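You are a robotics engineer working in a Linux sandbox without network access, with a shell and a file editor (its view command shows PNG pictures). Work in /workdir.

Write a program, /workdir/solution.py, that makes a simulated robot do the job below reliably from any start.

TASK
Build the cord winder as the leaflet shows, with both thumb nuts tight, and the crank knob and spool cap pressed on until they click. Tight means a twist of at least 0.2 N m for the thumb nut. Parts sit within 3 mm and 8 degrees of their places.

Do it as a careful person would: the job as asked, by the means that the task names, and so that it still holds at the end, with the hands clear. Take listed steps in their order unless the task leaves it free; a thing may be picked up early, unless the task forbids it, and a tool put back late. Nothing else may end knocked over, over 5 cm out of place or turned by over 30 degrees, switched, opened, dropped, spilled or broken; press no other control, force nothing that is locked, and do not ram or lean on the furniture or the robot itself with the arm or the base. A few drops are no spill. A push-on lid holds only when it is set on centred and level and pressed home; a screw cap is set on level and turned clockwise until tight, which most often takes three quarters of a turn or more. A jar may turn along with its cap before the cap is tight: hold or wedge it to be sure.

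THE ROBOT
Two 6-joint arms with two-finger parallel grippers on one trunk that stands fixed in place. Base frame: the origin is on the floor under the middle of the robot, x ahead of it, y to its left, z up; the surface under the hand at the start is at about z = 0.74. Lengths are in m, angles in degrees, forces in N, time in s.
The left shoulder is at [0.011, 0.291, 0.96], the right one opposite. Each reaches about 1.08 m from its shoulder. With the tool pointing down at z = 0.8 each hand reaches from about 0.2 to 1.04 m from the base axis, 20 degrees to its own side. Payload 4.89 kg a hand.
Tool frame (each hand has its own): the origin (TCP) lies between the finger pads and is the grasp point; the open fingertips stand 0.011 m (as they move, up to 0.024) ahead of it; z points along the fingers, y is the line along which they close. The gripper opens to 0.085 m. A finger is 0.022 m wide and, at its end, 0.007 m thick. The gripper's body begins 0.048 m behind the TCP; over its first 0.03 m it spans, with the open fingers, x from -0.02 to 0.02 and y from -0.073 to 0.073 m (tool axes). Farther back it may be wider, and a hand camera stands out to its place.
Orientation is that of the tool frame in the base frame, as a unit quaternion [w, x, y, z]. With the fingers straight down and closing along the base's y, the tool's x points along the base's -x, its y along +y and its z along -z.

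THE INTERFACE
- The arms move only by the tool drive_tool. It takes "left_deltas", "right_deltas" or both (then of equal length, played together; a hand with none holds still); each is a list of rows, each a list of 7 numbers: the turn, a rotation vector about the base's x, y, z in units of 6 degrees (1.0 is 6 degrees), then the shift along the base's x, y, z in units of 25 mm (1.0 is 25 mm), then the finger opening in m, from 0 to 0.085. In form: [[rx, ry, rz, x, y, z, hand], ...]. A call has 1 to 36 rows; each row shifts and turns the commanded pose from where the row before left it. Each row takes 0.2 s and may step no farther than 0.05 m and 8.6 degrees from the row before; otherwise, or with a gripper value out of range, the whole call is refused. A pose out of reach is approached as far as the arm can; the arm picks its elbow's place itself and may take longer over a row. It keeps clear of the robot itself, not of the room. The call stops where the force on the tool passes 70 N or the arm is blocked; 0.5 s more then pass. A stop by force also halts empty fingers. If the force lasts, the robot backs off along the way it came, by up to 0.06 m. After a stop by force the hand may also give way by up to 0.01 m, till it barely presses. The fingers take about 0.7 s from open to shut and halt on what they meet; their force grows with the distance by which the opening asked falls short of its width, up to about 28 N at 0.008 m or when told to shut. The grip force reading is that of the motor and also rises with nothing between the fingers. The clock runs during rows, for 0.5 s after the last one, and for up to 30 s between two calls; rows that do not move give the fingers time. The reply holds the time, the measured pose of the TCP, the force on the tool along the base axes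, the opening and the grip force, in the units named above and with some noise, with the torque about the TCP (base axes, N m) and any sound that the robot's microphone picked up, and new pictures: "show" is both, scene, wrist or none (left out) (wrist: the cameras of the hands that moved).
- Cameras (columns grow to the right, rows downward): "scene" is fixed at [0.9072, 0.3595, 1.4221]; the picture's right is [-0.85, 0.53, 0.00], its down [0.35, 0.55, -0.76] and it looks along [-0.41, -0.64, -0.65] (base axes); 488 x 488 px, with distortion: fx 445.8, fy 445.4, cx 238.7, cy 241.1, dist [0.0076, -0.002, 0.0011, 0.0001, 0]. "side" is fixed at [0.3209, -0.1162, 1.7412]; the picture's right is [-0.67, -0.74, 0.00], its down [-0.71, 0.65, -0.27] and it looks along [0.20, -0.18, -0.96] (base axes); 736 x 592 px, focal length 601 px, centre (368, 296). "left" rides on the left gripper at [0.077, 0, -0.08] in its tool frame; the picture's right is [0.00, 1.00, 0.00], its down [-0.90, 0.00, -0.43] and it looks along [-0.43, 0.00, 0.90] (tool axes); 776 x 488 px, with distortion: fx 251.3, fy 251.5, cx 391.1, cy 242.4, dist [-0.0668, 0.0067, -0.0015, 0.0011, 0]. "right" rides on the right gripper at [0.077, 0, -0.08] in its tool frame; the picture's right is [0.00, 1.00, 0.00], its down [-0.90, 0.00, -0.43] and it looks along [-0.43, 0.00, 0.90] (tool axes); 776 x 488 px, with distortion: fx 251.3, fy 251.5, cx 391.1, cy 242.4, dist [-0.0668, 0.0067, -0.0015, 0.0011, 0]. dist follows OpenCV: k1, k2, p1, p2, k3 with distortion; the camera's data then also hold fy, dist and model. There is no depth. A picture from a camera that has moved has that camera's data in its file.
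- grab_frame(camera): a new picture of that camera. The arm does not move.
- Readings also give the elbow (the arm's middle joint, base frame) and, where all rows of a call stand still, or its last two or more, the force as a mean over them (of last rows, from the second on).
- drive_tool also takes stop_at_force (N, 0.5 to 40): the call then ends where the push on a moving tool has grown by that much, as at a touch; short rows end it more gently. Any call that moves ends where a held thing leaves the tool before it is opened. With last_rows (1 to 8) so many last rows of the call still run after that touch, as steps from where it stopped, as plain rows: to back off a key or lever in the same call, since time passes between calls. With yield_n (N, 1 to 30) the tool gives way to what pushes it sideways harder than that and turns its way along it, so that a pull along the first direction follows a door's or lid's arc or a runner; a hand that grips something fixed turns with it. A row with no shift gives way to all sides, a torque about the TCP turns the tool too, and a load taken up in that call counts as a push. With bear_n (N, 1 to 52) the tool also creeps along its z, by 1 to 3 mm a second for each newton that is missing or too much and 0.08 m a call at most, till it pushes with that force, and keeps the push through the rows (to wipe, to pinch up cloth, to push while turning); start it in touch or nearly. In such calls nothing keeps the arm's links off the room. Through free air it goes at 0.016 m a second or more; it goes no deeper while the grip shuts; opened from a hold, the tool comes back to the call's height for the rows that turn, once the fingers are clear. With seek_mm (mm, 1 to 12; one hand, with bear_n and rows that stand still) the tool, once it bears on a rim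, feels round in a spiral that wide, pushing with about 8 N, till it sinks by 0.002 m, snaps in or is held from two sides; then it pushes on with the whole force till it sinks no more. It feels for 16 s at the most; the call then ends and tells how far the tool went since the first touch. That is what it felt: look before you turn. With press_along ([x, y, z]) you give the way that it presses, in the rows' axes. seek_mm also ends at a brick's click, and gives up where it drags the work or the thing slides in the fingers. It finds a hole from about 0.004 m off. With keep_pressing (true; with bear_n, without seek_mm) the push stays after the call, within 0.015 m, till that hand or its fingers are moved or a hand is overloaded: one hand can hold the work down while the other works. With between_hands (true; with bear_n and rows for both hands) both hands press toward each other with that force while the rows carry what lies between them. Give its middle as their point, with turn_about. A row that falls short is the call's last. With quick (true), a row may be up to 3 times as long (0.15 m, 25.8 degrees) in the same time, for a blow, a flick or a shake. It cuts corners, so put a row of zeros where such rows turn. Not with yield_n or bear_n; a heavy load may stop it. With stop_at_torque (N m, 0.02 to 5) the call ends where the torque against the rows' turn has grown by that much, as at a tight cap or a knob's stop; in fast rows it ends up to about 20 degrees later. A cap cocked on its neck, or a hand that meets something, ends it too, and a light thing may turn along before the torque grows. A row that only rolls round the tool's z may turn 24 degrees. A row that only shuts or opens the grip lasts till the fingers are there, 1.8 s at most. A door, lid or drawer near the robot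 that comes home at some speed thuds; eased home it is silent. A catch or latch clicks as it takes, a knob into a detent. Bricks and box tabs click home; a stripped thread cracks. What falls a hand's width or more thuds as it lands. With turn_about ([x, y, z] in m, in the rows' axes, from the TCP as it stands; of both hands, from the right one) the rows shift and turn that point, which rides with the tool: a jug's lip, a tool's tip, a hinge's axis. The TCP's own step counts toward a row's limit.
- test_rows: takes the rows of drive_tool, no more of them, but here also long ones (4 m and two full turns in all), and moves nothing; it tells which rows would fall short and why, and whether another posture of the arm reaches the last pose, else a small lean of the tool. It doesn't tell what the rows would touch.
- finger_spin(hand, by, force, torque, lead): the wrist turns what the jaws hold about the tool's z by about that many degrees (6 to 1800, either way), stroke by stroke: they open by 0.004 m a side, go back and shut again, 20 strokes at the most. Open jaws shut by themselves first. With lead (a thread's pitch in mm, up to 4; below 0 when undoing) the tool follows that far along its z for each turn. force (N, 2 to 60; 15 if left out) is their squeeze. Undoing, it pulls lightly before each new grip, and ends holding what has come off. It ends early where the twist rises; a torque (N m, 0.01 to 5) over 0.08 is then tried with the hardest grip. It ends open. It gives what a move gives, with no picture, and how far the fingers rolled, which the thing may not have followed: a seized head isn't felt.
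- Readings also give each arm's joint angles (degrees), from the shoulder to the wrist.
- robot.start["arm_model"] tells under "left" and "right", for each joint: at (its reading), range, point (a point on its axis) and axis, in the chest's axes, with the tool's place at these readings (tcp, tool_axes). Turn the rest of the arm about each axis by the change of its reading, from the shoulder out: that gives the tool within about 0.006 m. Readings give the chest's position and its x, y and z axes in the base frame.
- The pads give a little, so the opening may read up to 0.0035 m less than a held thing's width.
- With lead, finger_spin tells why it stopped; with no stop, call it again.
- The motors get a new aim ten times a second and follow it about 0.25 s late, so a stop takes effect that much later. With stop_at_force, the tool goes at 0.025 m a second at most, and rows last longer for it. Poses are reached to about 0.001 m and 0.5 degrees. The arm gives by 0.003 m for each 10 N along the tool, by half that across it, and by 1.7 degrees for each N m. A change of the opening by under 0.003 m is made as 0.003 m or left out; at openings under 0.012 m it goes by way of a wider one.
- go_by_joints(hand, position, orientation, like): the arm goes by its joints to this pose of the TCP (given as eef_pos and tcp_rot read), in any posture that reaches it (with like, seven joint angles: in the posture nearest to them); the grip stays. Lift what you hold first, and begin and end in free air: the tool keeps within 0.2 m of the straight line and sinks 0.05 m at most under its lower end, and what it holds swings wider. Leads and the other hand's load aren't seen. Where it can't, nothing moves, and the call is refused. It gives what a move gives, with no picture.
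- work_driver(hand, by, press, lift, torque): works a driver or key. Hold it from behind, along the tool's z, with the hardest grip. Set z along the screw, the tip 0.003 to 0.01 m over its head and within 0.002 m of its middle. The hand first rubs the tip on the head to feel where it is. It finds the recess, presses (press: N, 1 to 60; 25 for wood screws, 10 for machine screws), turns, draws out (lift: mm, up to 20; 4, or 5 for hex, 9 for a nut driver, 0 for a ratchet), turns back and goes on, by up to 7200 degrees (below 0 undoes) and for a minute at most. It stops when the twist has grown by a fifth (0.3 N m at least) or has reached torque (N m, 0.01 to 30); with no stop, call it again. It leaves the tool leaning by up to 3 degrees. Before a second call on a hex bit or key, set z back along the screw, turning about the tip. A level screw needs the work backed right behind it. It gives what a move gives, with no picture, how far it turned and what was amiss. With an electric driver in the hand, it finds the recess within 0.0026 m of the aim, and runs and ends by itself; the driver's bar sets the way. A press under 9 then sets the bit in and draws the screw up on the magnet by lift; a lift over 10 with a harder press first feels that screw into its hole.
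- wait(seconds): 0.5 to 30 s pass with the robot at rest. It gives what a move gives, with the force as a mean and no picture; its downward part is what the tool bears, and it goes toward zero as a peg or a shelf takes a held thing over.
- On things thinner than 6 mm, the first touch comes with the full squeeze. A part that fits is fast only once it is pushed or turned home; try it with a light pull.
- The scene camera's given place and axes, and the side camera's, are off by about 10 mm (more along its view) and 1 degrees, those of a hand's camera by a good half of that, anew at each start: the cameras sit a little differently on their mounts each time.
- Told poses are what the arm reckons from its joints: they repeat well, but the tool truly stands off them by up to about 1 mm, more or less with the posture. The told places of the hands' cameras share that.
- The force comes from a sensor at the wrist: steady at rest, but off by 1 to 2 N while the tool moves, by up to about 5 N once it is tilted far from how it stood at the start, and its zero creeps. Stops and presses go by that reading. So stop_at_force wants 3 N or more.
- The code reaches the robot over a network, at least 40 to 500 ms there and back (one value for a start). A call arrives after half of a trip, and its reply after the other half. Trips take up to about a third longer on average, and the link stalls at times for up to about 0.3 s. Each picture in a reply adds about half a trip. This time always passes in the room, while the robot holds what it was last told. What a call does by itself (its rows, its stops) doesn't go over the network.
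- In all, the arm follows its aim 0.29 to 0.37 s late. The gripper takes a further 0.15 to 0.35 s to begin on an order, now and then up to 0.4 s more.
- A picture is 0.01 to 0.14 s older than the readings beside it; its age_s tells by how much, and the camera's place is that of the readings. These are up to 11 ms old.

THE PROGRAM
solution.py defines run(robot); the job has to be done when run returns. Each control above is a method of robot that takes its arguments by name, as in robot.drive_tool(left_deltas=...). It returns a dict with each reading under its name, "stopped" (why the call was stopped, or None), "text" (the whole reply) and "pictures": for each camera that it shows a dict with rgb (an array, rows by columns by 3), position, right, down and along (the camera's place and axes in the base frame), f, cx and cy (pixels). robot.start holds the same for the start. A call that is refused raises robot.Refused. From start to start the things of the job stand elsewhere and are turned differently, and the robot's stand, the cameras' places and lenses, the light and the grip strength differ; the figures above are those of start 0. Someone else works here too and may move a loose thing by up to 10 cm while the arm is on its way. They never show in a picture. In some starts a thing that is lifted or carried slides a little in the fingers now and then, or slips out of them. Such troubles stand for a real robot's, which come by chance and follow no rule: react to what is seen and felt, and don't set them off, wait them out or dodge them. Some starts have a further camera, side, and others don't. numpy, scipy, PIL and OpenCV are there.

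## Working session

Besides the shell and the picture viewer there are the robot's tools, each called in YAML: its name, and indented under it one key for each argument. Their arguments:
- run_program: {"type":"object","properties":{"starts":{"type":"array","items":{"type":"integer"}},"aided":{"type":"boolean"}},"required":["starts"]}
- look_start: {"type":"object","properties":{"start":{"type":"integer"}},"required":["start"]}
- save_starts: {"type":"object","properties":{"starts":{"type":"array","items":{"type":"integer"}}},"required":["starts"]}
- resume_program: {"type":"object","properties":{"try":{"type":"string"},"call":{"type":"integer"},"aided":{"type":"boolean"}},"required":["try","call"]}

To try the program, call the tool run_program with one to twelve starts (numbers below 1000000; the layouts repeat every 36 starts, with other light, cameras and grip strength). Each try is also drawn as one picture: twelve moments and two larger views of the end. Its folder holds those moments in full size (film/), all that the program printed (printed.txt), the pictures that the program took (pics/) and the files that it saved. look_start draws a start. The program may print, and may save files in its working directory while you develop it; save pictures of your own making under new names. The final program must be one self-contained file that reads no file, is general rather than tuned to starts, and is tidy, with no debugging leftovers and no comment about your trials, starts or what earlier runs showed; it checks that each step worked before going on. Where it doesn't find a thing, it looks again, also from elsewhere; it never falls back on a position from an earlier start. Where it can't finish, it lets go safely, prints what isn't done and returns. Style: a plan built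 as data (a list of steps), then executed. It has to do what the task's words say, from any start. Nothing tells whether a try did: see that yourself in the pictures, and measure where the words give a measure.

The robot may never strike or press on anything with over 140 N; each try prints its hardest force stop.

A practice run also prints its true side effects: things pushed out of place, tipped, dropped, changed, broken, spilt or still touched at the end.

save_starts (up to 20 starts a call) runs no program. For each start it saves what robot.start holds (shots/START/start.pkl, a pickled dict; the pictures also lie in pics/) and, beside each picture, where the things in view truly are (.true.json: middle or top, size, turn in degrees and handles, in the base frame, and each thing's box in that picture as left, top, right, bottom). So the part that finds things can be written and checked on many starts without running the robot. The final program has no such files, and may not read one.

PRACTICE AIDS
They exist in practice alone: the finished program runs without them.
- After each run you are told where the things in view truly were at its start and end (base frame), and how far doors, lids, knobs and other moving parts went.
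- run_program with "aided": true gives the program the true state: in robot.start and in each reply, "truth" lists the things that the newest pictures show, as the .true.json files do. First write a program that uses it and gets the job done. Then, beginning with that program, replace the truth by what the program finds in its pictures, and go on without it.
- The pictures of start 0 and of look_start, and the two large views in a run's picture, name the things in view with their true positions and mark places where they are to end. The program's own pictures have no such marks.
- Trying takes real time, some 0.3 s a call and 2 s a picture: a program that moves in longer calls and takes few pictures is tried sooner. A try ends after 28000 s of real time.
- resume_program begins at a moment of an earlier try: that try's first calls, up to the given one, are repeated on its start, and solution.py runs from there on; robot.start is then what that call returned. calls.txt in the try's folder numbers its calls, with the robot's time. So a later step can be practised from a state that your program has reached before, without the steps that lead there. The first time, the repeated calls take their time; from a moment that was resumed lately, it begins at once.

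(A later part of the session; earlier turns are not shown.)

View /workdir/runs/029_start128/film.png

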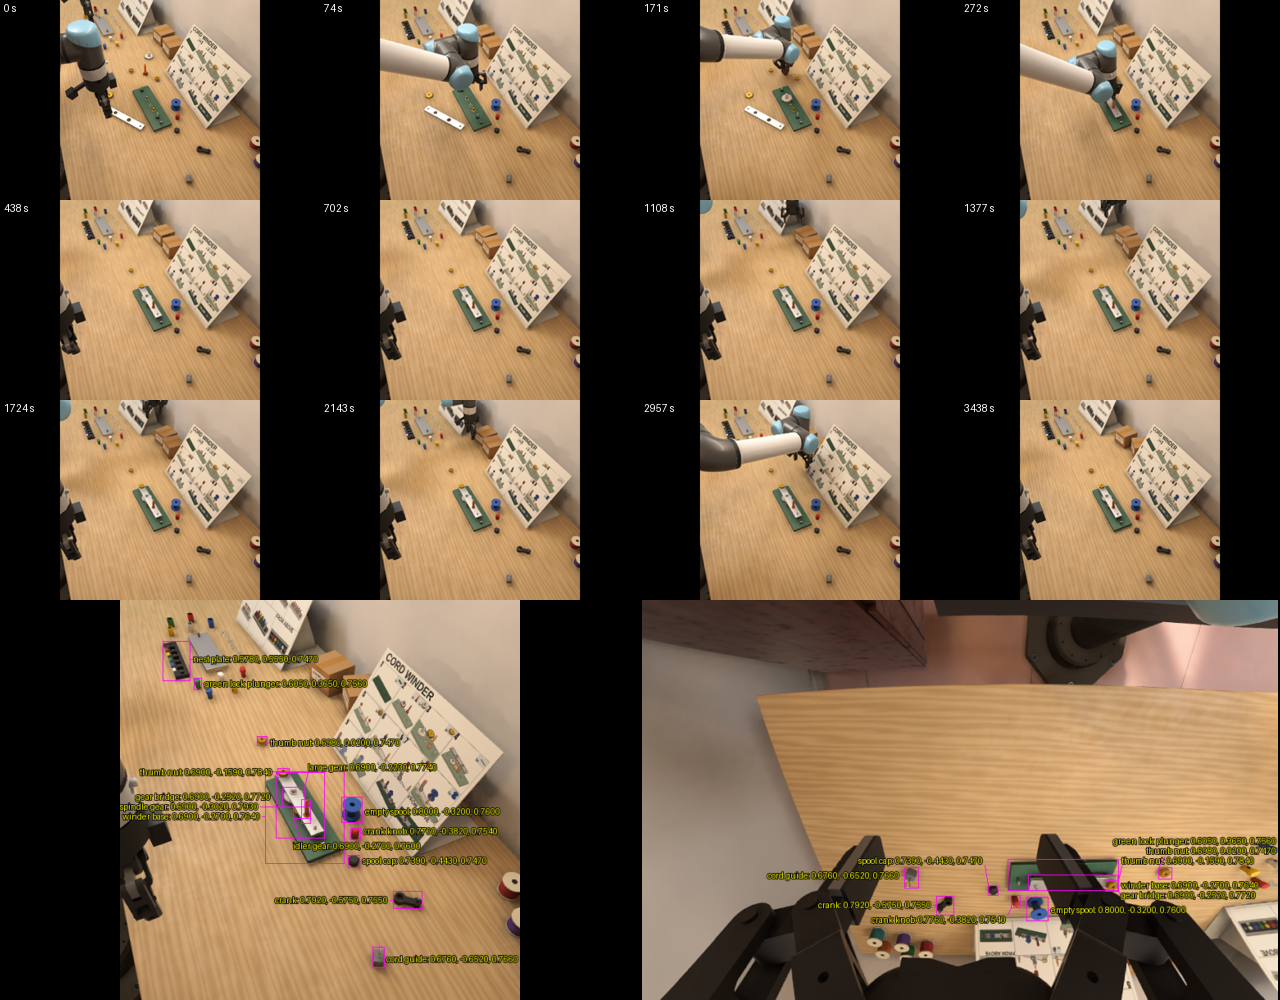

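View /workdir/runs/029_start130/film.png

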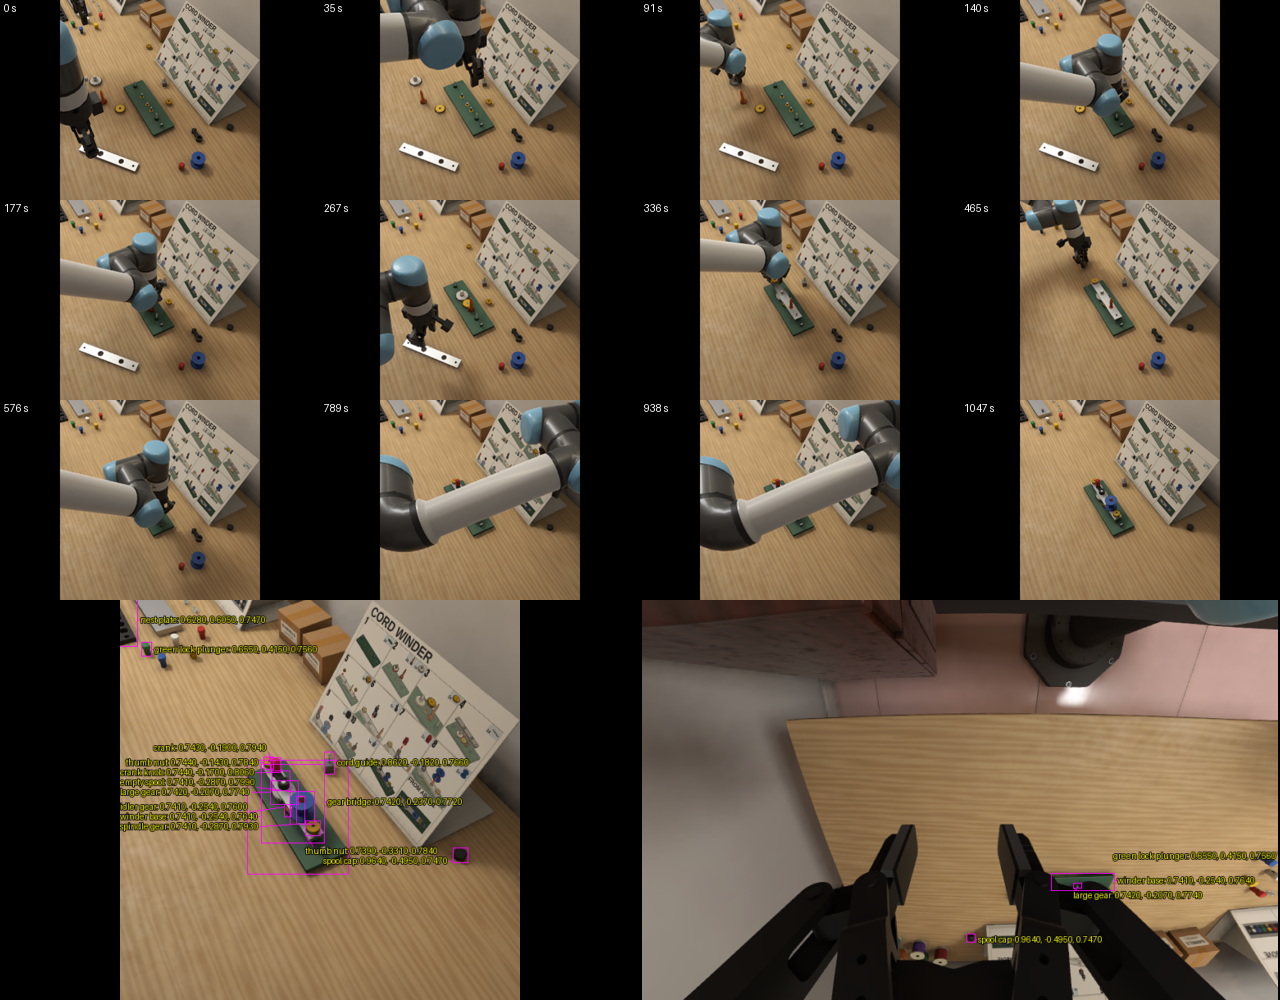

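```bash
cd /workdir && sed -n 97,256p src/b_vision.py; cat src/c_finding.py
```

```text
        some, table = tone[::6, ::6].reshape(-1, 3), np.array(WOOD)
        for window in (0.15, 0.1, 0.06):
            alike = (np.linalg.norm(some[:, 1:] - table[1:], axis=1) < window) & (some[:, 0] > table[0] - 0.6)
            table = np.median(some[alike], axis=0) if alike.sum() > 50 else table
        return tone - table.astype(np.float32)

    def painted(self, paint):
        """How likely each pixel shows this paint, and not the table or some other one."""
        own, table = (cv2.transform(cv2.transform(self.tone, np.c_[np.eye(3), np.negative(middle)]) ** 2,
                                    np.power([scatter], -2.0)) for middle, scatter in (PAINTS[paint], PAINTS["wood"]))
        rival = 10 if paint == "wood" else np.minimum(table + 3, 10)
        return 1 / (1 + np.exp(np.minimum((own - rival) / 2, 30)))

    def clear(self, blockers=()):
        """A mask of the pixels in which neither the fingers nor the blockers hide the table."""
        height, width = self.image.shape[:2]
        pixels = np.stack(np.meshgrid(np.arange(3.5, width, 8), np.arange(3.5, height, 8)), axis=-1)
        shown = self.shows(self.on_plane(pixels, TABLE), blockers).reshape(pixels.shape[:2])
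        return cv2.resize(shown.astype(np.float32), (width, height))

    def sample(self, pixels, layer=None, method=cv2.INTER_LINEAR):
        pixels = np.asarray(pixels, np.float32)
        return cv2.remap(self.image if layer is None else layer, pixels[..., 0], pixels[..., 1], method,
                         borderMode=cv2.BORDER_REPLICATE)


class Edges:
    """A thing's edges as one view should show them, matched with the nearest edges in the picture."""

    def __init__(self, view, thing, blockers=(), detail=CREASES):
        shape, frame = thing.shape, thing.frame
        index = shape.seen_from(apply(inverse(frame), view.camera[:3, 3]), detail)
        points = apply(frame, shape.points[index])
        shown = view.shows(points, [other for other in blockers if other is not thing])
        self.view, self.points, index = view, points[shown], index[shown]
        self.share = shown.sum() / max(len(shown), 1)
        self.pixels = view.project(self.points)
        along = (view.project(self.points + 1e-4 * shape.tangents[index] @ frame[:3, :3].T) - self.pixels) / 1e-4
        self.length = np.linalg.norm(along, axis=1) * shape.stretch[index]
        self.along = unit(along)
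        self.across = self.along[:, ::-1] * [1, -1]

    def match(self, reach):
        """Finds each point's gap (pixels) to an edge within reach, and how clear that edge is (0 to 1)."""
        steps = np.arange(-reach - 1, reach + 1.01, 0.25)
        lines = self.pixels[:, None] + steps[:, None] * self.across[:, None]
        profile = np.mean([self.view.sample(lines + shift * self.along[:, None], method=cv2.INTER_CUBIC)
                           for shift in (-0.8, 0, 0.8)], axis=0)
        slope = np.linalg.norm(profile[:, 4:] - profile[:, :-4], axis=2)
        before, here, after = slope[:, :-2], slope[:, 1:-1], slope[:, 2:]
        merit = (here >= np.maximum(before, after)) * here * np.exp(-0.5 * (steps[3:-3] / reach) ** 2)
        best = np.arange(len(merit)), merit.argmax(1)
        before, here, after = before[best], here[best], after[best]
        vertex = np.clip(0.5 * (before - after) / np.minimum(before - 2 * here + after, -1e-6), -1, 1)
        self.gap = steps[3:-3][best[1]] + 0.25 * vertex
        self.clarity = (merit[best] > 0) * here ** 2 / (here ** 2 + 12.0 ** 2)
        return self

    def slopes(self, frame):
        """How the points move across their edges (pixels) with a small step of the thing in this frame."""
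        pull = np.stack([((self.view.project(self.points + 1e-4 * axis) - self.pixels) * self.across).sum(1) / 1e-4
                         for axis in np.eye(3)], axis=1)
        return np.c_[pull @ frame[:3, :3], np.cross(self.points - frame[:3, 3], pull) @ frame[:3, :3]]


def matched(views, thing, reach, blockers, detail=None):
    """A thing's edges in each view. Creases lie close together, so unless told only a short reach matches them."""
    detail = detail if detail is not None else CREASES if reach < 3 else OUTLINE
    found = [Edges(view, thing, blockers, detail) for view in views]
    return [edges.match(reach) for edges in found if len(edges.points) >= 8]


def robust_step(slopes, matches, reach, offset, spreads):
    """The step that closes most gaps, drawn towards the starting guess, from which it stands off by offset."""
    gaps = np.concatenate([edges.gap for edges in matches])
    trust = np.concatenate([edges.clarity * np.minimum(edges.length, 3) for edges in matches])
    scaled = slopes * spreads
    drawn = offset / np.where(spreads > 0, spreads, np.inf)
    step = np.zeros(len(spreads))
    for scale in np.geomspace(1.5, 0.4, 6) * reach:
        weights = trust / (1 + ((gaps - scaled @ step) / scale) ** 2) ** 2
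        step = np.linalg.solve(scaled.T @ (scaled * weights[:, None]) + np.eye(len(step)),
                               scaled.T @ (weights * gaps) - drawn)
    return step * spreads


def fit(thing, views, blockers, spreads=ON_TABLE, reaches=NARROW, riders=()):
    """Moves a thing, together with its riders, onto their edges in the pictures."""
    starts, about, total = {each: each.frame for each in (thing, *riders)}, pose(thing.middle), np.zeros(6)
    for reach in reaches:
        matches = [edges for each in starts for edges in matched(views, each, reach, blockers)]
        if not matches:
            return
        moved = about @ pose(total[:3])
        total += robust_step(np.vstack([edges.slopes(moved) for edges in matches]), matches, reach, total, spreads)
        for each, start in starts.items():
            each.frame = about @ nudged(np.eye(4), total) @ inverse(about) @ start


def borne_out(thing, views, blockers, detail):
    """The length (pixels) of a thing's edges that the pictures bear out, and the length that they should show."""
    matches = matched(views, thing, 2, blockers, detail)
    return np.array([sum((edges.length * edges.clarity / (1 + (edges.gap / 0.9) ** 4)).sum() for edges in matches),
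                     sum(edges.length.sum() for edges in matches)])


def agreement(thing, views, blockers=(), detail=OUTLINE, riders=()):
    """The share of the edges of a thing and its riders that the pictures bear out."""
    borne, total = sum(borne_out(each, views, blockers, detail) for each in (thing, *riders))
    return borne / max(total, 30)


def try_out(thing, frames, views, blockers, spreads=NEAR_BY, reaches=NARROW, riders=()):
    """Fits a thing from each of these poses, keeps the fit that the pictures bear out best, and tells how well."""
    seats, outcomes = {each: inverse(thing.frame) @ each.frame for each in (thing, *riders)}, []

    def put(frame):
        for each, seat in seats.items():
            each.frame = frame @ seat

    for frame in frames:
        put(frame)
        fit(thing, views, blockers, spreads, reaches, riders)
        outcomes.append((agreement(thing, views, blockers, CREASES, riders), thing.frame))
    share, frame = likeliest(outcomes)
    put(frame)
    return share


def spun(frame, turns):
    return [frame @ pose(yaw=turn) for turn in turns]


def shifted(frame, way, lengths_mm):
    return [pose(way * length * MM) @ frame for length in lengths_mm]


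def calibrate(things, views, reaches):
    """Fits the cameras' mounts together with the places of things that stand on the table."""
    mounts = list({id(view.mount): view.mount for view in views}.values())
    spreads = np.concatenate([MOUNT_SPREAD] * len(mounts) + [ON_TABLE] * len(things))
    for reach in reaches:
        rows, matches = [], []
        for number, thing in enumerate(things, len(mounts)):
            for edges in matched(views, thing, reach, things):
                row = np.zeros((len(edges.points), len(spreads) // 6, 6))
                row[:, number] = edges.slopes(pose(thing.frame[:3, 3]))
                row[:, mounts.index(edges.view.mount)] = -edges.slopes(edges.view.camera)
                rows.append(row.reshape(len(row), -1))
                matches.append(edges)
        if not matches:
            return
        offset = np.concatenate([mount.step for mount in mounts] + [np.zeros(6 * len(things))])
        steps = robust_step(np.vstack(rows), matches, reach, offset, spreads).reshape(-1, 6)
        for mount, step in zip(mounts, steps):
            mount.step = mount.step + step
        for thing, step in zip(things, steps[len(mounts):]):
            thing.frame = nudged(thing.frame, step)
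    for mount in mounts:
        mount.doubt = 1.5 * MM


# ---------------------------------------------------------------- finding things

CELL = 4 * MM
PAINT_OF = {"base": "green", "leaflet": "white", "bridge": "white", "large gear": "white", "idler gear": "yellow",
            "thumb nut": "yellow", "spindle gear": "orange", "crank": "black", "spool cap": "black",
            "crank knob": "red", "spool": "blue", "cord guide": "grey"}
COARSE_TURNS = {"base": range(0, 180, 5), "leaflet": range(-130, -49, 5), "bridge": range(0, 180, 4),
                "crank": range(0, 360, 15)}
ROUGH_TURNS = {"cord guide": range(0, 180, 30)}
FINE_TURNS = {"base": (0, 180), "bridge": (0, 180), "large gear": range(0, 180, 2), "idler gear": range(0, 18, 2),
              "spindle gear": range(0, 60, 3), "spool": range(0, 60, 4)}


class Grid:
    """A grid of cells over the table."""

    def __init__(self, corner, counts):
        self.corner, self.counts = np.array(corner), np.array(counts)

    def place(self, cells):
        return self.corner + (np.asarray(cells) + 0.5) * CELL

    def distances(self, spot):
        return np.linalg.norm(self.place(np.moveaxis(np.indices(self.counts), 0, -1)) - spot[:2], axis=2)

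    def cells(self, points, split=1):
        """The indices of the cells under these points, in a grid that is split times finer."""
        return tuple(np.clip((points[:, :2] - self.corner) * (split / CELL), 0, self.counts * split - 1).astype(int).T)

    def paint_maps(self, views, paint, heights, blockers=()):
        """For each view and height: how well it sees each cell, and how likely the paint lies in that line of sight."""
        knots = self.place(np.moveaxis(np.indices(self.counts // 4), 0, -1) * 4 + 1.5)
        for view in views:
            layer, weights, paints = np.dstack([view.clear(blockers), view.painted(paint)]), [], []
            for height in heights:
                points = np.dstack([knots, np.full(knots.shape[:2], TABLE + height)])
                nearness = 0.1 / ((points - view.camera[:3, 3]) ** 2).sum(2)
                maps = cv2.resize(np.dstack([view.project(points), nearness]), tuple(self.counts[::-1]))
                sampled = view.sample(maps[..., :2], layer)
                weights.append(sampled[..., 0] * maps[..., 2])
                paints.append(sampled[..., 1])
            yield np.float32(weights), np.float32(paints)


WORK_AREA = Grid((0.26, -0.9), (240, 340))


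@functools.cache
def stencil(kind):
    """Level cuts through a thing: their heights, and weights that count its inside for it and its surround against."""
    shape = SHAPES[kind]
    half = int((np.linalg.norm(shape.corners[:, :2], axis=1).max() + 12 * MM) / CELL)
    cells = (np.moveaxis(np.indices((2 * half + 1,) * 2), 0, -1).reshape(-1, 2) - half) * CELL
    levels = np.arange(1 * MM, 7 * MM if kind == "leaflet" else shape.corners[:, 2].max(), 2 * MM)
    distance = np.array([shape.distance(np.c_[cells, np.full(len(cells), level)]) for level in levels])
    heights, distance = levels[2::4], np.minimum.accumulate(distance[::-1])[::-1][2::4]
    inside, around = distance < 0, (distance > 3 * MM) & (distance < 10 * MM)
    if kind == "leaflet":
        inside, around = inside & (cells[:, 1] < -60 * MM), around & (cells[:, 1] < -60 * MM)
    kept = inside.sum(1) > 0.1 * inside.sum(1).max()
    weights = inside[kept] / inside[kept].sum() - 0.7 * around[kept] / around[kept].sum()
    return heights[kept], np.float32(weights).reshape(-1, 2 * half + 1, 2 * half + 1)


def candidates(kind, views, blockers, most=5):
    """The poses at which the pictures best show the paint of such a thing in its shape, with their scores."""
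    heights, cuts = stencil(kind)
    seen, painted = 0.05, 0
    for weights, paints in WORK_AREA.paint_maps(views, PAINT_OF[kind], heights, blockers):
        seen, painted = seen + weights, painted + weights * paints
    turns, half = COARSE_TURNS.get(kind, [0]), cuts.shape[1] // 2
    scores = np.array([sum(cv2.filter2D(layer, -1, cv2.warpAffine(cut, turning, cut.shape), borderType=0)
                           for layer, cut in zip(painted / seen, cuts))
                       for turning in (cv2.getRotationMatrix2D((half, half), turn, 1) for turn in turns)])
    best, found = scores.max(0), []
    while len(found) < most and best.max() > 0.15:
        row, column = np.unravel_index(best.argmax(), best.shape)
        frame = pose((*WORK_AREA.place((row, column)), TABLE), turns[scores[:, row, column].argmax()])
        found.append((Thing(kind, frame), float(best[row, column])))
        cv2.circle(best, (int(column), int(row)), max(half - 1, 6), 0, -1)
    return found


def nearest(views, thing, count=4):
    showing = [view for view in views if view.shows(apply(thing.frame, thing.shape.points[::25])).mean() > 0.4]
    return sorted(showing, key=lambda view: np.linalg.norm(view.camera[:3, 3] - thing.middle))[:count]


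def overlaps(thing, other):
    return other.shape.distance(apply(inverse(other.frame) @ thing.frame, [(0, 0, 5 * MM)]))[0] < 3 * MM


def find(kind, views, known):
    """The likeliest thing of this kind that stands on the table and is none of the known things, or None."""
    best, best_merit = None, 0.12
    for thing, score in candidates(kind, views, [other for other in known if other.kind == "leaflet"]):
        if score < best_merit or any(overlaps(thing, other) for other in known):
            continue
        near = nearest(views, thing)
        try_out(thing, spun(thing.frame, ROUGH_TURNS.get(kind, [0])), near, known, ON_TABLE, WIDE)
        merit = score * agreement(thing, near, known)
        if merit > best_merit:
            best, best_merit = thing, merit
    if best and kind in ("base", "bridge"):
        find_turn(best, nearest(views, best), known)
    return best


def find_turn(thing, views, known):
    """Finds which way round a plate lies, or how teeth and flats stand."""
    try_out(thing, spun(thing.frame, FINE_TURNS.get(thing.kind, [0])), views, known, reaches=())


def clutter_map(views, known):
    """The cells of the work area in which no view shows bare table and no known thing stands."""
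    bare = np.max([(weights[0] > 0.1) * paints[0] for weights, paints in WORK_AREA.paint_maps(views, "wood", [0])], 0)
    taken = np.zeros(bare.shape, bool)
    for thing in known:
        taken[WORK_AREA.cells(apply(thing.frame, thing.shape.skin))] = True
    strange = ndimage.binary_opening((bare < 0.85) & ~ndimage.binary_dilation(taken, iterations=4), np.ones((3, 3)))
    return strange | ndimage.binary_closing(strange, np.ones((9, 9)))


# ---------------------------------------------------------------- finding a part however it lies

LOOKALIKES = [{"white", "grey"}, {"yellow", "orange"}, {"orange", "red"}]
SAME_BOTH_WAYS_UP = ("bridge", "idler gear", "spool")


def lookalikes(kind, things):
    """The things whose paint may be taken for this kind's; the leaflet shows all paints."""
    alike = [{PAINT_OF[kind]}, *LOOKALIKES]
    return [thing for thing in things if {PAINT_OF[kind], PAINT_OF[thing.kind]} in alike or thing.kind == "leaflet"]


def lumps(kind, views, known, favour, most):
    """Where the pictures show a lump of this kind's paint that is none of the known things, the likeliest first."""
    heights, seen, painted = np.arange(6, 100, 6) * MM, 0, 0
    for weights, paints in WORK_AREA.paint_maps(views, PAINT_OF[kind], heights, lookalikes(kind, known)):
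        seen, painted = seen + (weights > 0.05), painted + (weights > 0.05) * paints
    size = min(0.5 * SHAPES[kind].radius, 15 * MM) / CELL
    filled = ndimage.gaussian_filter((painted / np.maximum(seen, 3)) ** 3, (0.7, size, size))
    filled *= 1 - 5 * heights[:, None, None]
    best, found = filled.max(0) * (filled.max(0) > 0.05) * favour, []
    while len(found) < most and best.max() > 0:
        row, column = np.unravel_index(best.argmax(), best.shape)
        found.append(np.r_[WORK_AREA.place((row, column)), TABLE + heights[filled[:, row, column].argmax()]])
        cv2.circle(best, (int(column), int(row)), int(SHAPES[kind].radius / CELL + 5), 0, -1)
    return found


def paint_share(thing, views, blockers):
    """The share of a thing's skin that the pictures show, and show in its paint."""
    skin, paint = apply(thing.frame, thing.shape.skin), PAINT_OF[thing.kind]
    return np.mean([view.shows(skin, blockers) * view.sample([view.project(skin)], view.painted(paint))
                    for view in views])


class Cutout:
    """A plane through a spot, square to a view's line of sight. Its cells hold votes for a paint and for edges."""

    def __init__(self, view, kind, spot, leeway, known):
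        self.eye, radius = view.camera[:3, 3], SHAPES[kind].radius
        sight, depth, cell = unit(spot - self.eye), np.linalg.norm(spot - self.eye), min(radius / 16, 3 * MM)
        right = unit(np.cross(view.camera[:3, 1], sight))
        frame = pose(self.eye, axes=np.c_[right, np.cross(sight, right), sight])
        self.back, self.scale, self.cell = inverse(frame), depth / cell, cell
        self.half, self.rim = int(1.4 * radius / cell), int(1.8 * leeway / cell) + 1
        span = np.arange(-self.half - self.rim, self.half + self.rim + 1) * cell
        points = apply(frame, np.stack(np.meshgrid(span, span, depth), axis=-1).reshape(-1, 3))
        pixels = view.project(points)
        shown = (view.shows(points, [thing for thing in known if thing.kind != "base"])
                 & view.shows(view.on_plane(pixels, TABLE), lookalikes(kind, known))).reshape(len(span), -1, 1)
        split = np.ceil(self.scale ** -1 * view.matrix[0, 0])
        pixels = cv2.resize(pixels.reshape(len(span), -1, 2), None, fx=split, fy=split)
        down, across = np.gradient(view.sample(pixels), axis=(0, 1))
        edges = ((across + 1j * down) ** 2).sum(2) / ((across ** 2 + down ** 2).sum(2) + 6 ** 2)
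        votes = np.dstack([view.sample(pixels, view.painted(PAINT_OF[kind])) - 0.35, -edges.real, -edges.imag])
        votes = np.float32(votes * [1, 1.5 * split, 1.5 * split])
        votes = cv2.resize(votes, shown.shape[:2], interpolation=cv2.INTER_AREA)
        self.votes = cv2.GaussianBlur(votes * shown, (0, 0), 0.7)

    def cells(self, points):
        local = apply(self.back, points)
        return local[:, :2] / local[:, 2:] * self.scale

    def tally(self, thing, places):
        """The votes that a thing at the spot gathers when it is moved to each of the places."""
        shape, (area, edges) = thing.shape, (np.zeros((2 * self.half + 1,) * 2, kind) for kind in (np.uint8, complex))
        for solid in shape.bulk[0]:
            corners = np.int32((self.cells(apply(thing.frame, solid)) + self.half) * 16)
            cv2.fillConvexPoly(area, cv2.convexHull(corners), 1, shift=4)
        index = shape.seen_from(apply(inverse(thing.frame), self.eye), GLINTS)
        starts, ends = (self.cells(apply(thing.frame, shape.points[index] + shape.tangents[index] * along))
                        for along in (0, shape.stretch[index, None]))
        strokes = (ends - starts) @ (1, 1j)
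        columns, rows = np.int32(starts + self.half + 0.5).clip(0, 2 * self.half).T
        np.add.at(edges, (rows, columns), strokes ** 2 / (np.abs(strokes) + 1e-9))
        votes = cv2.matchTemplate(self.votes, np.float32(np.dstack([area, edges.real, edges.imag])), cv2.TM_CCORR)
        columns, rows = np.int32(self.cells(places) + self.rim + 0.5).clip(0, 2 * self.rim).T
        return votes[rows, columns]


def likely_poses(kind, views, spot, known, most=10):
    """Parts of this kind near a spot, each turned differently, that gather the most votes in all views."""
    chance, centre = np.random.default_rng(0), SHAPES[kind].bulk[1]
    trials = [Thing(kind, pose(axes=axes)) for axes in Rotation.random(300, chance).as_matrix()]
    trials += [trial.settled() for trial in trials]
    leeway = 14 * MM + 0.5 * SHAPES[kind].radius
    for scatter in np.radians((12, 6, 3)):
        cutouts = [Cutout(view, kind, spot, leeway, known) for view in views]
        places = spot + np.moveaxis(np.indices((17,) * 3) - 8, 0, -1).reshape(-1, 3) * leeway / 8
        merits, best = {}, []
        for trial in trials:
            trial.frame = pose(spot, axes=trial.frame[:3, :3]) @ pose(-centre)
            votes = sum(cutout.tally(trial, places) for cutout in cutouts)
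            votes[places[:, 2] - spot[2] + trial.foot < TABLE - 3 * MM] = -np.inf
            trial.frame, merits[trial] = pose(places[votes.argmax()] - spot) @ trial.frame, votes.max()
        for trial in sorted(trials, key=merits.get, reverse=True):
            axes = [2] + [0] * (kind in COARSE_TURNS)
            if len(best) < most and all(np.abs(trial.frame - other.frame)[:3, axes].max() > 0.3 for other in best):
                best.append(trial)
        spot, leeway = best[0].centre, 0.6 * leeway
        trials = best + [trial.turned(turn) for trial in best for turn in chance.normal(0, scatter, (20, 3))]
    return best


def find_anyhow(kind, views, spot, known):
    """The part of this kind near a spot that the pictures bear out best, however it lies."""
    def best_of(trials):
        trials += [trial.settled() for trial in trials]
        for trial in trials:
            fit(trial, views, known, spread((6, 6, 0.3), (1, 1, 12)), (6, 4))
            fit(trial, views, known, ANYHOW, (4, 2.5, 1.5, 1.5))
        return max(trials, key=lambda trial: borne_out(trial, views, known, GLINTS) @ (1 + 0.1 * trial.at_rest(), -0.2))

    best = best_of(likely_poses(kind, views, spot, known))
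    quarters = [axis * turn for axis in best.frame.T[:3, :3] for turn in np.radians((90, 180, 270))]
    best = best_of([best] + [best.turned(turn) for turn in quarters])
    if kind in SAME_BOTH_WAYS_UP and lean_of(best.frame) > 90:
        best.frame = best.frame @ pose(2 * best.shape.middle, axes=np.diag([1.0, -1, -1]))
    find_turn(best, views, known)
    fit(best, views, known, ANYHOW, (2, 1.5, 1.5))
    if best.at_rest():
        best = best.settled()
        fit(best, views, known)
    return best
```

```bash
cd /workdir && cat src/d_hand.py src/e_planning.py
```

```text
# ---------------------------------------------------------------- the arms

FINGERS_DOWN = np.diag([-1.0, 1, -1])
WIDE_OPEN = 0.085
UPPER_ARM, FOREARM, WRIST_ASIDE, WRIST_LINK, WRIST_TO_TOOL = 0.425, 0.392, 0.1333, 0.0997, 0.242
STRIDE, LADEN_STRIDE, SWING, MOST_ROWS = 0.045, 0.016, 8.3, 36  # m, m and degrees a row; rows a call


class Setback(Exception):
    """Something went wrong that another attempt may mend."""


def tool_pose(place, yaw, lean=(0, 0, 0)):
    """The tool pointing down, turned by yaw (0: camera towards the robot), then leant by a rotation vector."""
    return pose(place, axes=Rotation.from_rotvec(lean, degrees=True).as_matrix() @ pose(yaw=yaw)[:3, :3] @ FINGERS_DOWN)


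def yaw_and_lean(tool):
    upright = pose(axes=tool[:3, :3] @ FINGERS_DOWN)
    lean = unit(np.cross(UP, upright[:3, 2])) * lean_of(upright)
    return yaw_of(nudged(upright, np.r_[0, 0, 0, -np.radians(lean)])), lean


class Hand:
    """One arm: its readings, the pose it was last told to take, and what it holds."""

    def __init__(self, robot, name):
        self.robot, self.name, self.reply = robot, name, robot.start
        self.side = 1 if name == "left" else -1
        self.pivot = np.array([0.06, 0.42 * self.side, 0.96])
        self.mount = Mount()
        self.opening = WIDE_OPEN
        self.aim, self.free_moves = self.frame, 1
        self.load, self.hold, self.grasp, self.likeness = None, None, None, 0
        self.clicked = False

    def read(self, key):
        return np.array(self.reply[f"{self.name}_{key}"], float)

    @property
    def frame(self):
        w, x, y, z = self.read("tcp_rot")
        return pose(self.read("eef_pos"), axes=Rotation.from_quat([x, y, z, w]).as_matrix())

    def azimuth(self, tool):
        """The heading of the plane in which the arm folds when the tool is at this pose."""
        wrist = apply(tool, (0, 0, -WRIST_TO_TOOL)) - self.pivot
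        offset = np.arcsin(min(1.0, WRIST_ASIDE / np.hypot(*wrist[:2])))
        return np.degrees(np.arctan2(wrist[1], wrist[0]) + self.side * offset)

    def fold(self, tool):
        """How much farther the arm could stretch from this pose, and points along its wrist and forearm."""
        azimuth, wrist = self.azimuth(tool), apply(tool, (0, 0, -WRIST_TO_TOOL))
        ahead, across = heading(azimuth), heading(azimuth + 90)
        joint = wrist + WRIST_LINK * unit(np.cross(across, tool[:3, 2]))
        reach = np.array([(joint - self.pivot) @ ahead, joint[2] - self.pivot[2]])
        span = np.linalg.norm(reach)
        bend = np.arccos(np.clip((span ** 2 + UPPER_ARM ** 2 - FOREARM ** 2) / (2 * UPPER_ARM * span), -1, 1))
        rise = np.arctan2(*reach[::-1]) + bend
        elbow = self.pivot + UPPER_ARM * (np.cos(rise) * ahead + np.sin(rise) * UP)
        forearm = np.linspace(self.pivot + reach[0] * ahead + reach[1] * UP, elbow, 7)
        return UPPER_ARM + FOREARM - span, np.vstack([wrist, joint, (joint + forearm[0]) / 2, forearm])

    def reaches(self, tool, spare=2 * MM):
        return spare < self.fold(tool)[0] < 0.61

    def roll(self, tool):
        """The wrist's roll at this pose, from the middle of its range."""
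        return wrap(yaw_and_lean(tool)[0] - self.azimuth(tool))

    def between(self, start, end, stride=STRIDE, swing=SWING):
        """Evenly spaced poses after start up to end, along which the wrist stays inside its range."""
        ends = np.array([np.r_[tool[:3, 3], self.azimuth(tool) + self.roll(tool), yaw_and_lean(tool)[1]]
                         for tool in (start, end)])
        way = ends[1] - ends[0]
        count = int(np.ceil(max(np.linalg.norm(way[:3]) / stride, (abs(way[3]) + np.linalg.norm(way[4:])) / swing, 1)))
        return [tool_pose(at[:3], at[3], at[4:]) for at in np.linspace(*ends, count + 1)[1:]]

    def take(self, reply, free=False):
        """Notes a reply. After a touch the aim is where the tool got; in free air it is the mean of such readings."""
        self.reply = reply
        self.clicked |= bool(re.search("heard:.*(snap|click)", reply["text"]))
        self.free_moves = self.free_moves + 1 if free else 1
        frame = self.frame
        miss = np.r_[frame[:3, 3] - self.aim[:3, 3], cv2.Rodrigues(frame[:3, :3] @ self.aim[:3, :3].T)[0].ravel()]
        self.aim = nudged(self.aim, miss / (min(self.free_moves, 4) if np.abs(miss[:3]).max() < 1.5 * MM else 1))
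        if self.load:
            self.load.frame = frame @ self.hold
        return reply

    def send(self, rows, **options):
        try:
            return self.robot.drive_tool(**{f"{self.name}_deltas": rows}, **options)
        except self.robot.Refused as refusal:
            raise Setback(f"a move was refused ({refusal})") from refusal

    def drive(self, frames, **options):
        """Takes the tool through these poses, a row each, and tells why it stopped short, if it did."""
        for first in range(0, len(frames), MOST_ROWS):
            rows, aim = [], self.aim
            for frame in frames[first:first + MOST_ROWS]:
                turn = Rotation.from_matrix(frame[:3, :3] @ aim[:3, :3].T).as_rotvec(degrees=True)
                rows.append([*map(float, np.r_[turn / 6, (frame[:3, 3] - aim[:3, 3]) / 0.025, self.opening])])
                aim = frame
            last = first + MOST_ROWS >= len(frames)
            given = {key: value for key, value in options.items() if last or key != "show"}
            reply, self.aim = self.send(rows, **given), aim
            touched = reply["stopped"] or "bear_n" in options or "yield_n" in options
            if last or touched:
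                self.take(reply, free=not touched)
            if reply["stopped"]:
                return reply["stopped"]
        return None

    def go(self, *waypoints, stride=None, swing=SWING, rest=1, **options):
        frames, stride = [self.aim], stride or (LADEN_STRIDE if self.load else STRIDE)
        for waypoint in waypoints:
            frames += self.between(frames[-1], waypoint, stride, swing)
        return self.drive(frames[1:] + frames[-1:] * rest, **options)

    def settle(self, tool):
        """Goes to a pose near by, and once more if it came off it."""
        self.go(tool)
        if np.linalg.norm((self.frame - tool)[:3, 3]) > 0.8 * MM:
            self.go(tool)

    def feel_down(self, depth, force=4, stride=2 * MM):
        """Goes straight down until it meets something, and tells whether it did."""
        return bool(self.go(raised(self.aim, -depth), stride=stride, stop_at_force=force))

    def roll_by(self, *strokes, **options):
        """Rolls the upright tool briskly; each stroke is a turn and the opening kept during it."""
        rows = []
        for turn, opening in strokes:
            count = max(1, int(np.ceil(abs(turn) / 23)))
            rows += [[0, 0, float(turn) / count / 6, 0, 0, 0, opening]] * count
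            self.aim, self.opening = nudged(self.aim, np.radians([0, 0, 0, 0, 0, turn])), opening
        reply = self.send(rows, **options)
        return self.take(reply, free=not reply["stopped"])["stopped"]

    def set_fingers(self, opening, **options):
        self.opening = min(opening, WIDE_OPEN)
        self.drive([self.aim] * 2, **options)

    def view(self):
        return View(self.reply["pictures"][self.name], self.mount, float(self.read("width")))

    def look(self, *waypoints):
        """Goes by the waypoints, if any, and takes a picture once the arm is at rest."""
        if self.go(*waypoints, rest=2, show="wrist"):
            self.go(rest=2, show="wrist")
        return self.view()


# ---------------------------------------------------------------- grasps and free space

CLUTTER_HEIGHT = 0.085
FINGER_ROOM, RELEASE_ROOM = 24 * MM, 10 * MM
LEANS = (-40, -30, -20, -10, 0, 10, 20, 30, 40, 45, 50)


class Grip(NamedTuple):
    """Where the pads may bear on a part: the width between them, and a stretch of an axis (all in mm)."""
    width: float
    low: float
    high: float
    turns: tuple = range(0, 360, 10)    # the tool's turns about the axis
    axis: np.ndarray = pose()           # the frame, in the part's own, whose z is that axis


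# A part is built in with its first grip; the others serve to move it or to stand it up.
GRIPS = {
    "base": [Grip(17.6, 15, 27, axis=pose((x * MM, 0, 0))) for x in STUDS],
    "large gear": [Grip(17.6, 11.8, 22.5), Grip(55.2, 1.8, 10)],
    "spindle gear": [Grip(16, 11.8, 22.5), Grip(27.2, 1.8, 10)],
    "idler gear": [Grip(43.2, 1.8, 10, range(9, 360, 18))],
    "bridge": [Grip(31.7, 1.8, 10, (0, 180)),
               Grip(10, -14, 14, (0, 180), nudged(pose(), (0, 0, 5 * MM, np.pi / 2, 0, 0)))],
    "thumb nut": [Grip(25.4, 3, 14)],
    "crank": [Grip(23.8, 2, 14, (0, 180)), Grip(56.8, 2, 14, (90, 270), pose((16.5 * MM, 0, 0)))],
    "crank knob": [Grip(18.6, 7, 24)],
    "spool": [Grip(45.8, 1.2, 3), Grip(45.8, 37.1, 40.2)],
    "spool cap": [Grip(23.7, 3, 11.8)],
    "cord guide": [Grip(23.9, 5, 22, (0, 180)), Grip(18, 5, 22, (90, 270))],
}


class Grasp(NamedTuple):
    """The tool's pose in a part's frame and the width between the pads. A grasp for building has no drawback."""
    tool: np.ndarray
    width: float
    drawback: float = 0
    room: float = FINGER_ROOM

    @property
    def opening(self):
        return min(self.width + self.room, WIDE_OPEN)


@functools.cache
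def upright_grasps(kind):
    grip = GRIPS[kind][0]
    place = (grip.low * MM + fingertip(grip.width * MM)) * UP
    return [Grasp(grip.axis @ tool_pose(place, turn), grip.width * MM) for turn in grip.turns]


def way_up(axis):
    """The way up, in the tool's frame, that comes nearest to a held part's axis and keeps the gripper off the table."""
    lean = np.clip(np.arctan2(axis[0], abs(axis[1]) - axis[2]), *np.radians((LEANS[0], LEANS[-1])))
    side = np.clip(axis[1], -0.6, 0.6)
    return np.array([np.sin(lean), side / np.sqrt(1 - side ** 2), -np.cos(lean)]) * np.sqrt(1 - side ** 2)


def pinch(part, grip, axes):
    """The grasp with these tool axes that holds a part best as it lies and lets it be stood up best, or None."""
    tips = np.array([(x, 0, z) for x in np.arange(-10, 11, 2.5) for z in (0, 2, 4, 6, 9, 12)]) * MM
    line = apply(part.frame @ grip.axis, np.linspace(grip.low, grip.high, 12)[:, None] * MM * UP)
    middle, half, axis = line.mean(0), grip.width / 2 * MM, part.frame[:3, 2] @ axes
    line, body = ((points - middle) @ axes for points in (line, apply(part.frame, part.shape.skin)))

    def clearance(up):
        return tips @ up - np.abs(up[:2]) @ (11 * MM, half + 18 * MM) - (body @ up).min() - 1.5 * MM

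    def between_pads(points, across, along):
        offsets = points - tips[:, None]
        return (np.abs(offsets[..., 0]) < across * MM) & (offsets[..., 2] < along * MM)

    near = body[(np.abs(body[:, 0]) < 30 * MM) & (np.abs(body[:, 1]) < half + 30 * MM)]
    blocked = (between_pads(near[np.abs(near[:, 1]) > half + 1.2 * MM], 12.5, 1.2).any(1)
               | (near[:, 2].min() - tips[:, 2] < -68 * MM) | (clearance(axes[2]) < 0))
    covered = between_pads(line, 9, -1.5).mean(1) * max(1, (grip.high - grip.low) / 7)
    up = way_up(axis)
    costs = (12 * np.maximum(0, 1 - covered) + np.maximum(0, -clearance(up)) / (2 * MM)
             + (np.abs(tips[:, 0]) - np.minimum(tips[:, 2], 6 * MM)) / (10 * MM))
    costs[blocked | (covered < 0.3)] = np.inf
    if costs.min() == np.inf:
        return None
    lean, lean_after, left_over = np.degrees(np.arccos(np.clip((-axes[2, 2], -up[2], up @ axis), -1, 1)))
    tool = pose(middle, axes=axes) @ pose(tips[costs.argmin()] - fingertip(2 * half) * UP)
    return Grasp(inverse(part.frame) @ tool, 2 * half, 10 + costs.min() + (lean + lean_after) / 12 + left_over / 3)


def pinches(part):
    """The grasps of a part as it lies, with the tool leaning about the line along which it closes."""
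    for grip in GRIPS[part.kind]:
        for turn in grip.turns:
            closing = (part.frame @ grip.axis)[:3, :3] @ heading(turn + 90)
            down = unit(closing[2] * closing - UP)
            for lean in LEANS if abs(closing[2]) < 0.6 else ():
                leaning = Rotation.from_euler("y", lean, degrees=True).as_matrix()
                grasp = pinch(part, grip, np.c_[np.cross(closing, down), closing, down] @ leaning)
                if grasp:
                    yield grasp


class Terrain:
    """The height of all that stands on the table; what is not known by name counts as high as a carton."""

    def __init__(self, things, clutter):
        known = np.full(WORK_AREA.counts * 2, TABLE, np.float32)
        for thing in things:
            points = apply(thing.frame, thing.shape.skin)
            np.maximum.at(known, WORK_AREA.cells(points, 2), np.float32(points[:, 2]))
        cluttered = np.float32(TABLE + CLUTTER_HEIGHT * clutter.repeat(2, 0).repeat(2, 1))
        self.heights = {(0, False): known, (0, True): np.maximum(known, cluttered)}

    def grown(self, margin, wary):
        """The greatest height within the margin of each cell; only the wary count the clutter."""
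        if (margin, wary) not in self.heights:
            size = 2 * round(2 * margin / CELL) + 1
            form = cv2.getStructuringElement(cv2.MORPH_ELLIPSE if size < 30 else cv2.MORPH_RECT, (size, size))
            self.heights[margin, wary] = cv2.dilate(self.heights[0, wary], form)
        return self.heights[margin, wary]

    def room(self, points, margin, wary=True):
        """How far each point lies above what stands within the margin of it."""
        return points[:, 2] - self.grown(margin, wary)[WORK_AREA.cells(points, 2)]

    def crowding(self, points, margins=(4 * MM, 10 * MM, 16 * MM, 24 * MM)):
        """Grows with the number of points that come near something."""
        cells = WORK_AREA.cells(points, 2)
        return sum(np.log1p((points[:, 2] < self.grown(margin, True)[cells]).sum()) * weight
                   for margin, weight in zip(margins, (3, 1.5, 0.7, 0.3)))

    def hazard(self, hand, tool, opening, headroom=0.1):
        """A measure of the risk in bringing the tool straight down to this pose; infinite if it cannot be done."""
        slack, arm = hand.fold(tool)
        roll = abs(hand.roll(tool))
        if roll > 164 or not hand.reaches(tool, 6 * MM) or not hand.reaches(raised(tool, headroom)):
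            return np.inf
        points = apply(tool, gripper(round(opening / MM)).skin[::2])
        if self.room(points, 2 * MM, False).min() < 0 or self.room(arm, 50 * MM, False).min() < 55 * MM:
            return np.inf
        return (self.crowding(points) + 5 * (self.room(arm, 60 * MM).min() < 70 * MM)
                + max(0, 25 - slack / MM) / 6 + (roll / 150) ** 2)

    def route(self, hand, goal):
        """The waypoints of the lowest safe way to the goal: up, across over all that stands between, and down."""
        body = gripper(round(hand.opening / MM)).skin[::3]
        if hand.load:
            body = np.vstack([body, apply(hand.hold, hand.load.shape.skin)])
        clearance = 15 * MM if hand.load else 40 * MM
        start, routes = hand.aim, []
        straight = [start] + hand.between(start, goal, 20 * MM)
        for inward in (0, 0.06, 0.12, 0.2) if len(straight) > 4 else (0,):
            via = pose((-inward, 0, 0)) @ straight[len(straight) // 2]
            first = [start] + hand.between(start, via, 20 * MM)
            steps = first + hand.between(via, goal, 20 * MM)
            rooms = [min(self.room(apply(tool, body), 20 * MM).min(),
                         self.room(hand.fold(tool)[1], 60 * MM).min() - 55 * MM) for tool in steps]
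            heights = [tool[2, 3] + max(0, clearance - room) for tool, room in zip(steps, rooms)]
            hull = ConvexHull([*enumerate(heights), (0, 0), (len(steps) - 1, 0)])
            peaks = sorted(index for index in hull.vertices if index < len(steps))
            heights = np.interp(range(len(steps)), peaks, np.take(heights, peaks))
            steps = [raised(tool, height - tool[2, 3]) for tool, height in zip(steps, heights)]
            cost = heights.max() + 0.3 * inward + np.mean([not hand.reaches(tool) for tool in steps])
            routes.append((cost, [steps[index] for index in sorted({*peaks, len(first) - 1})] + [goal]))
        return cheapest(routes)[1]
```

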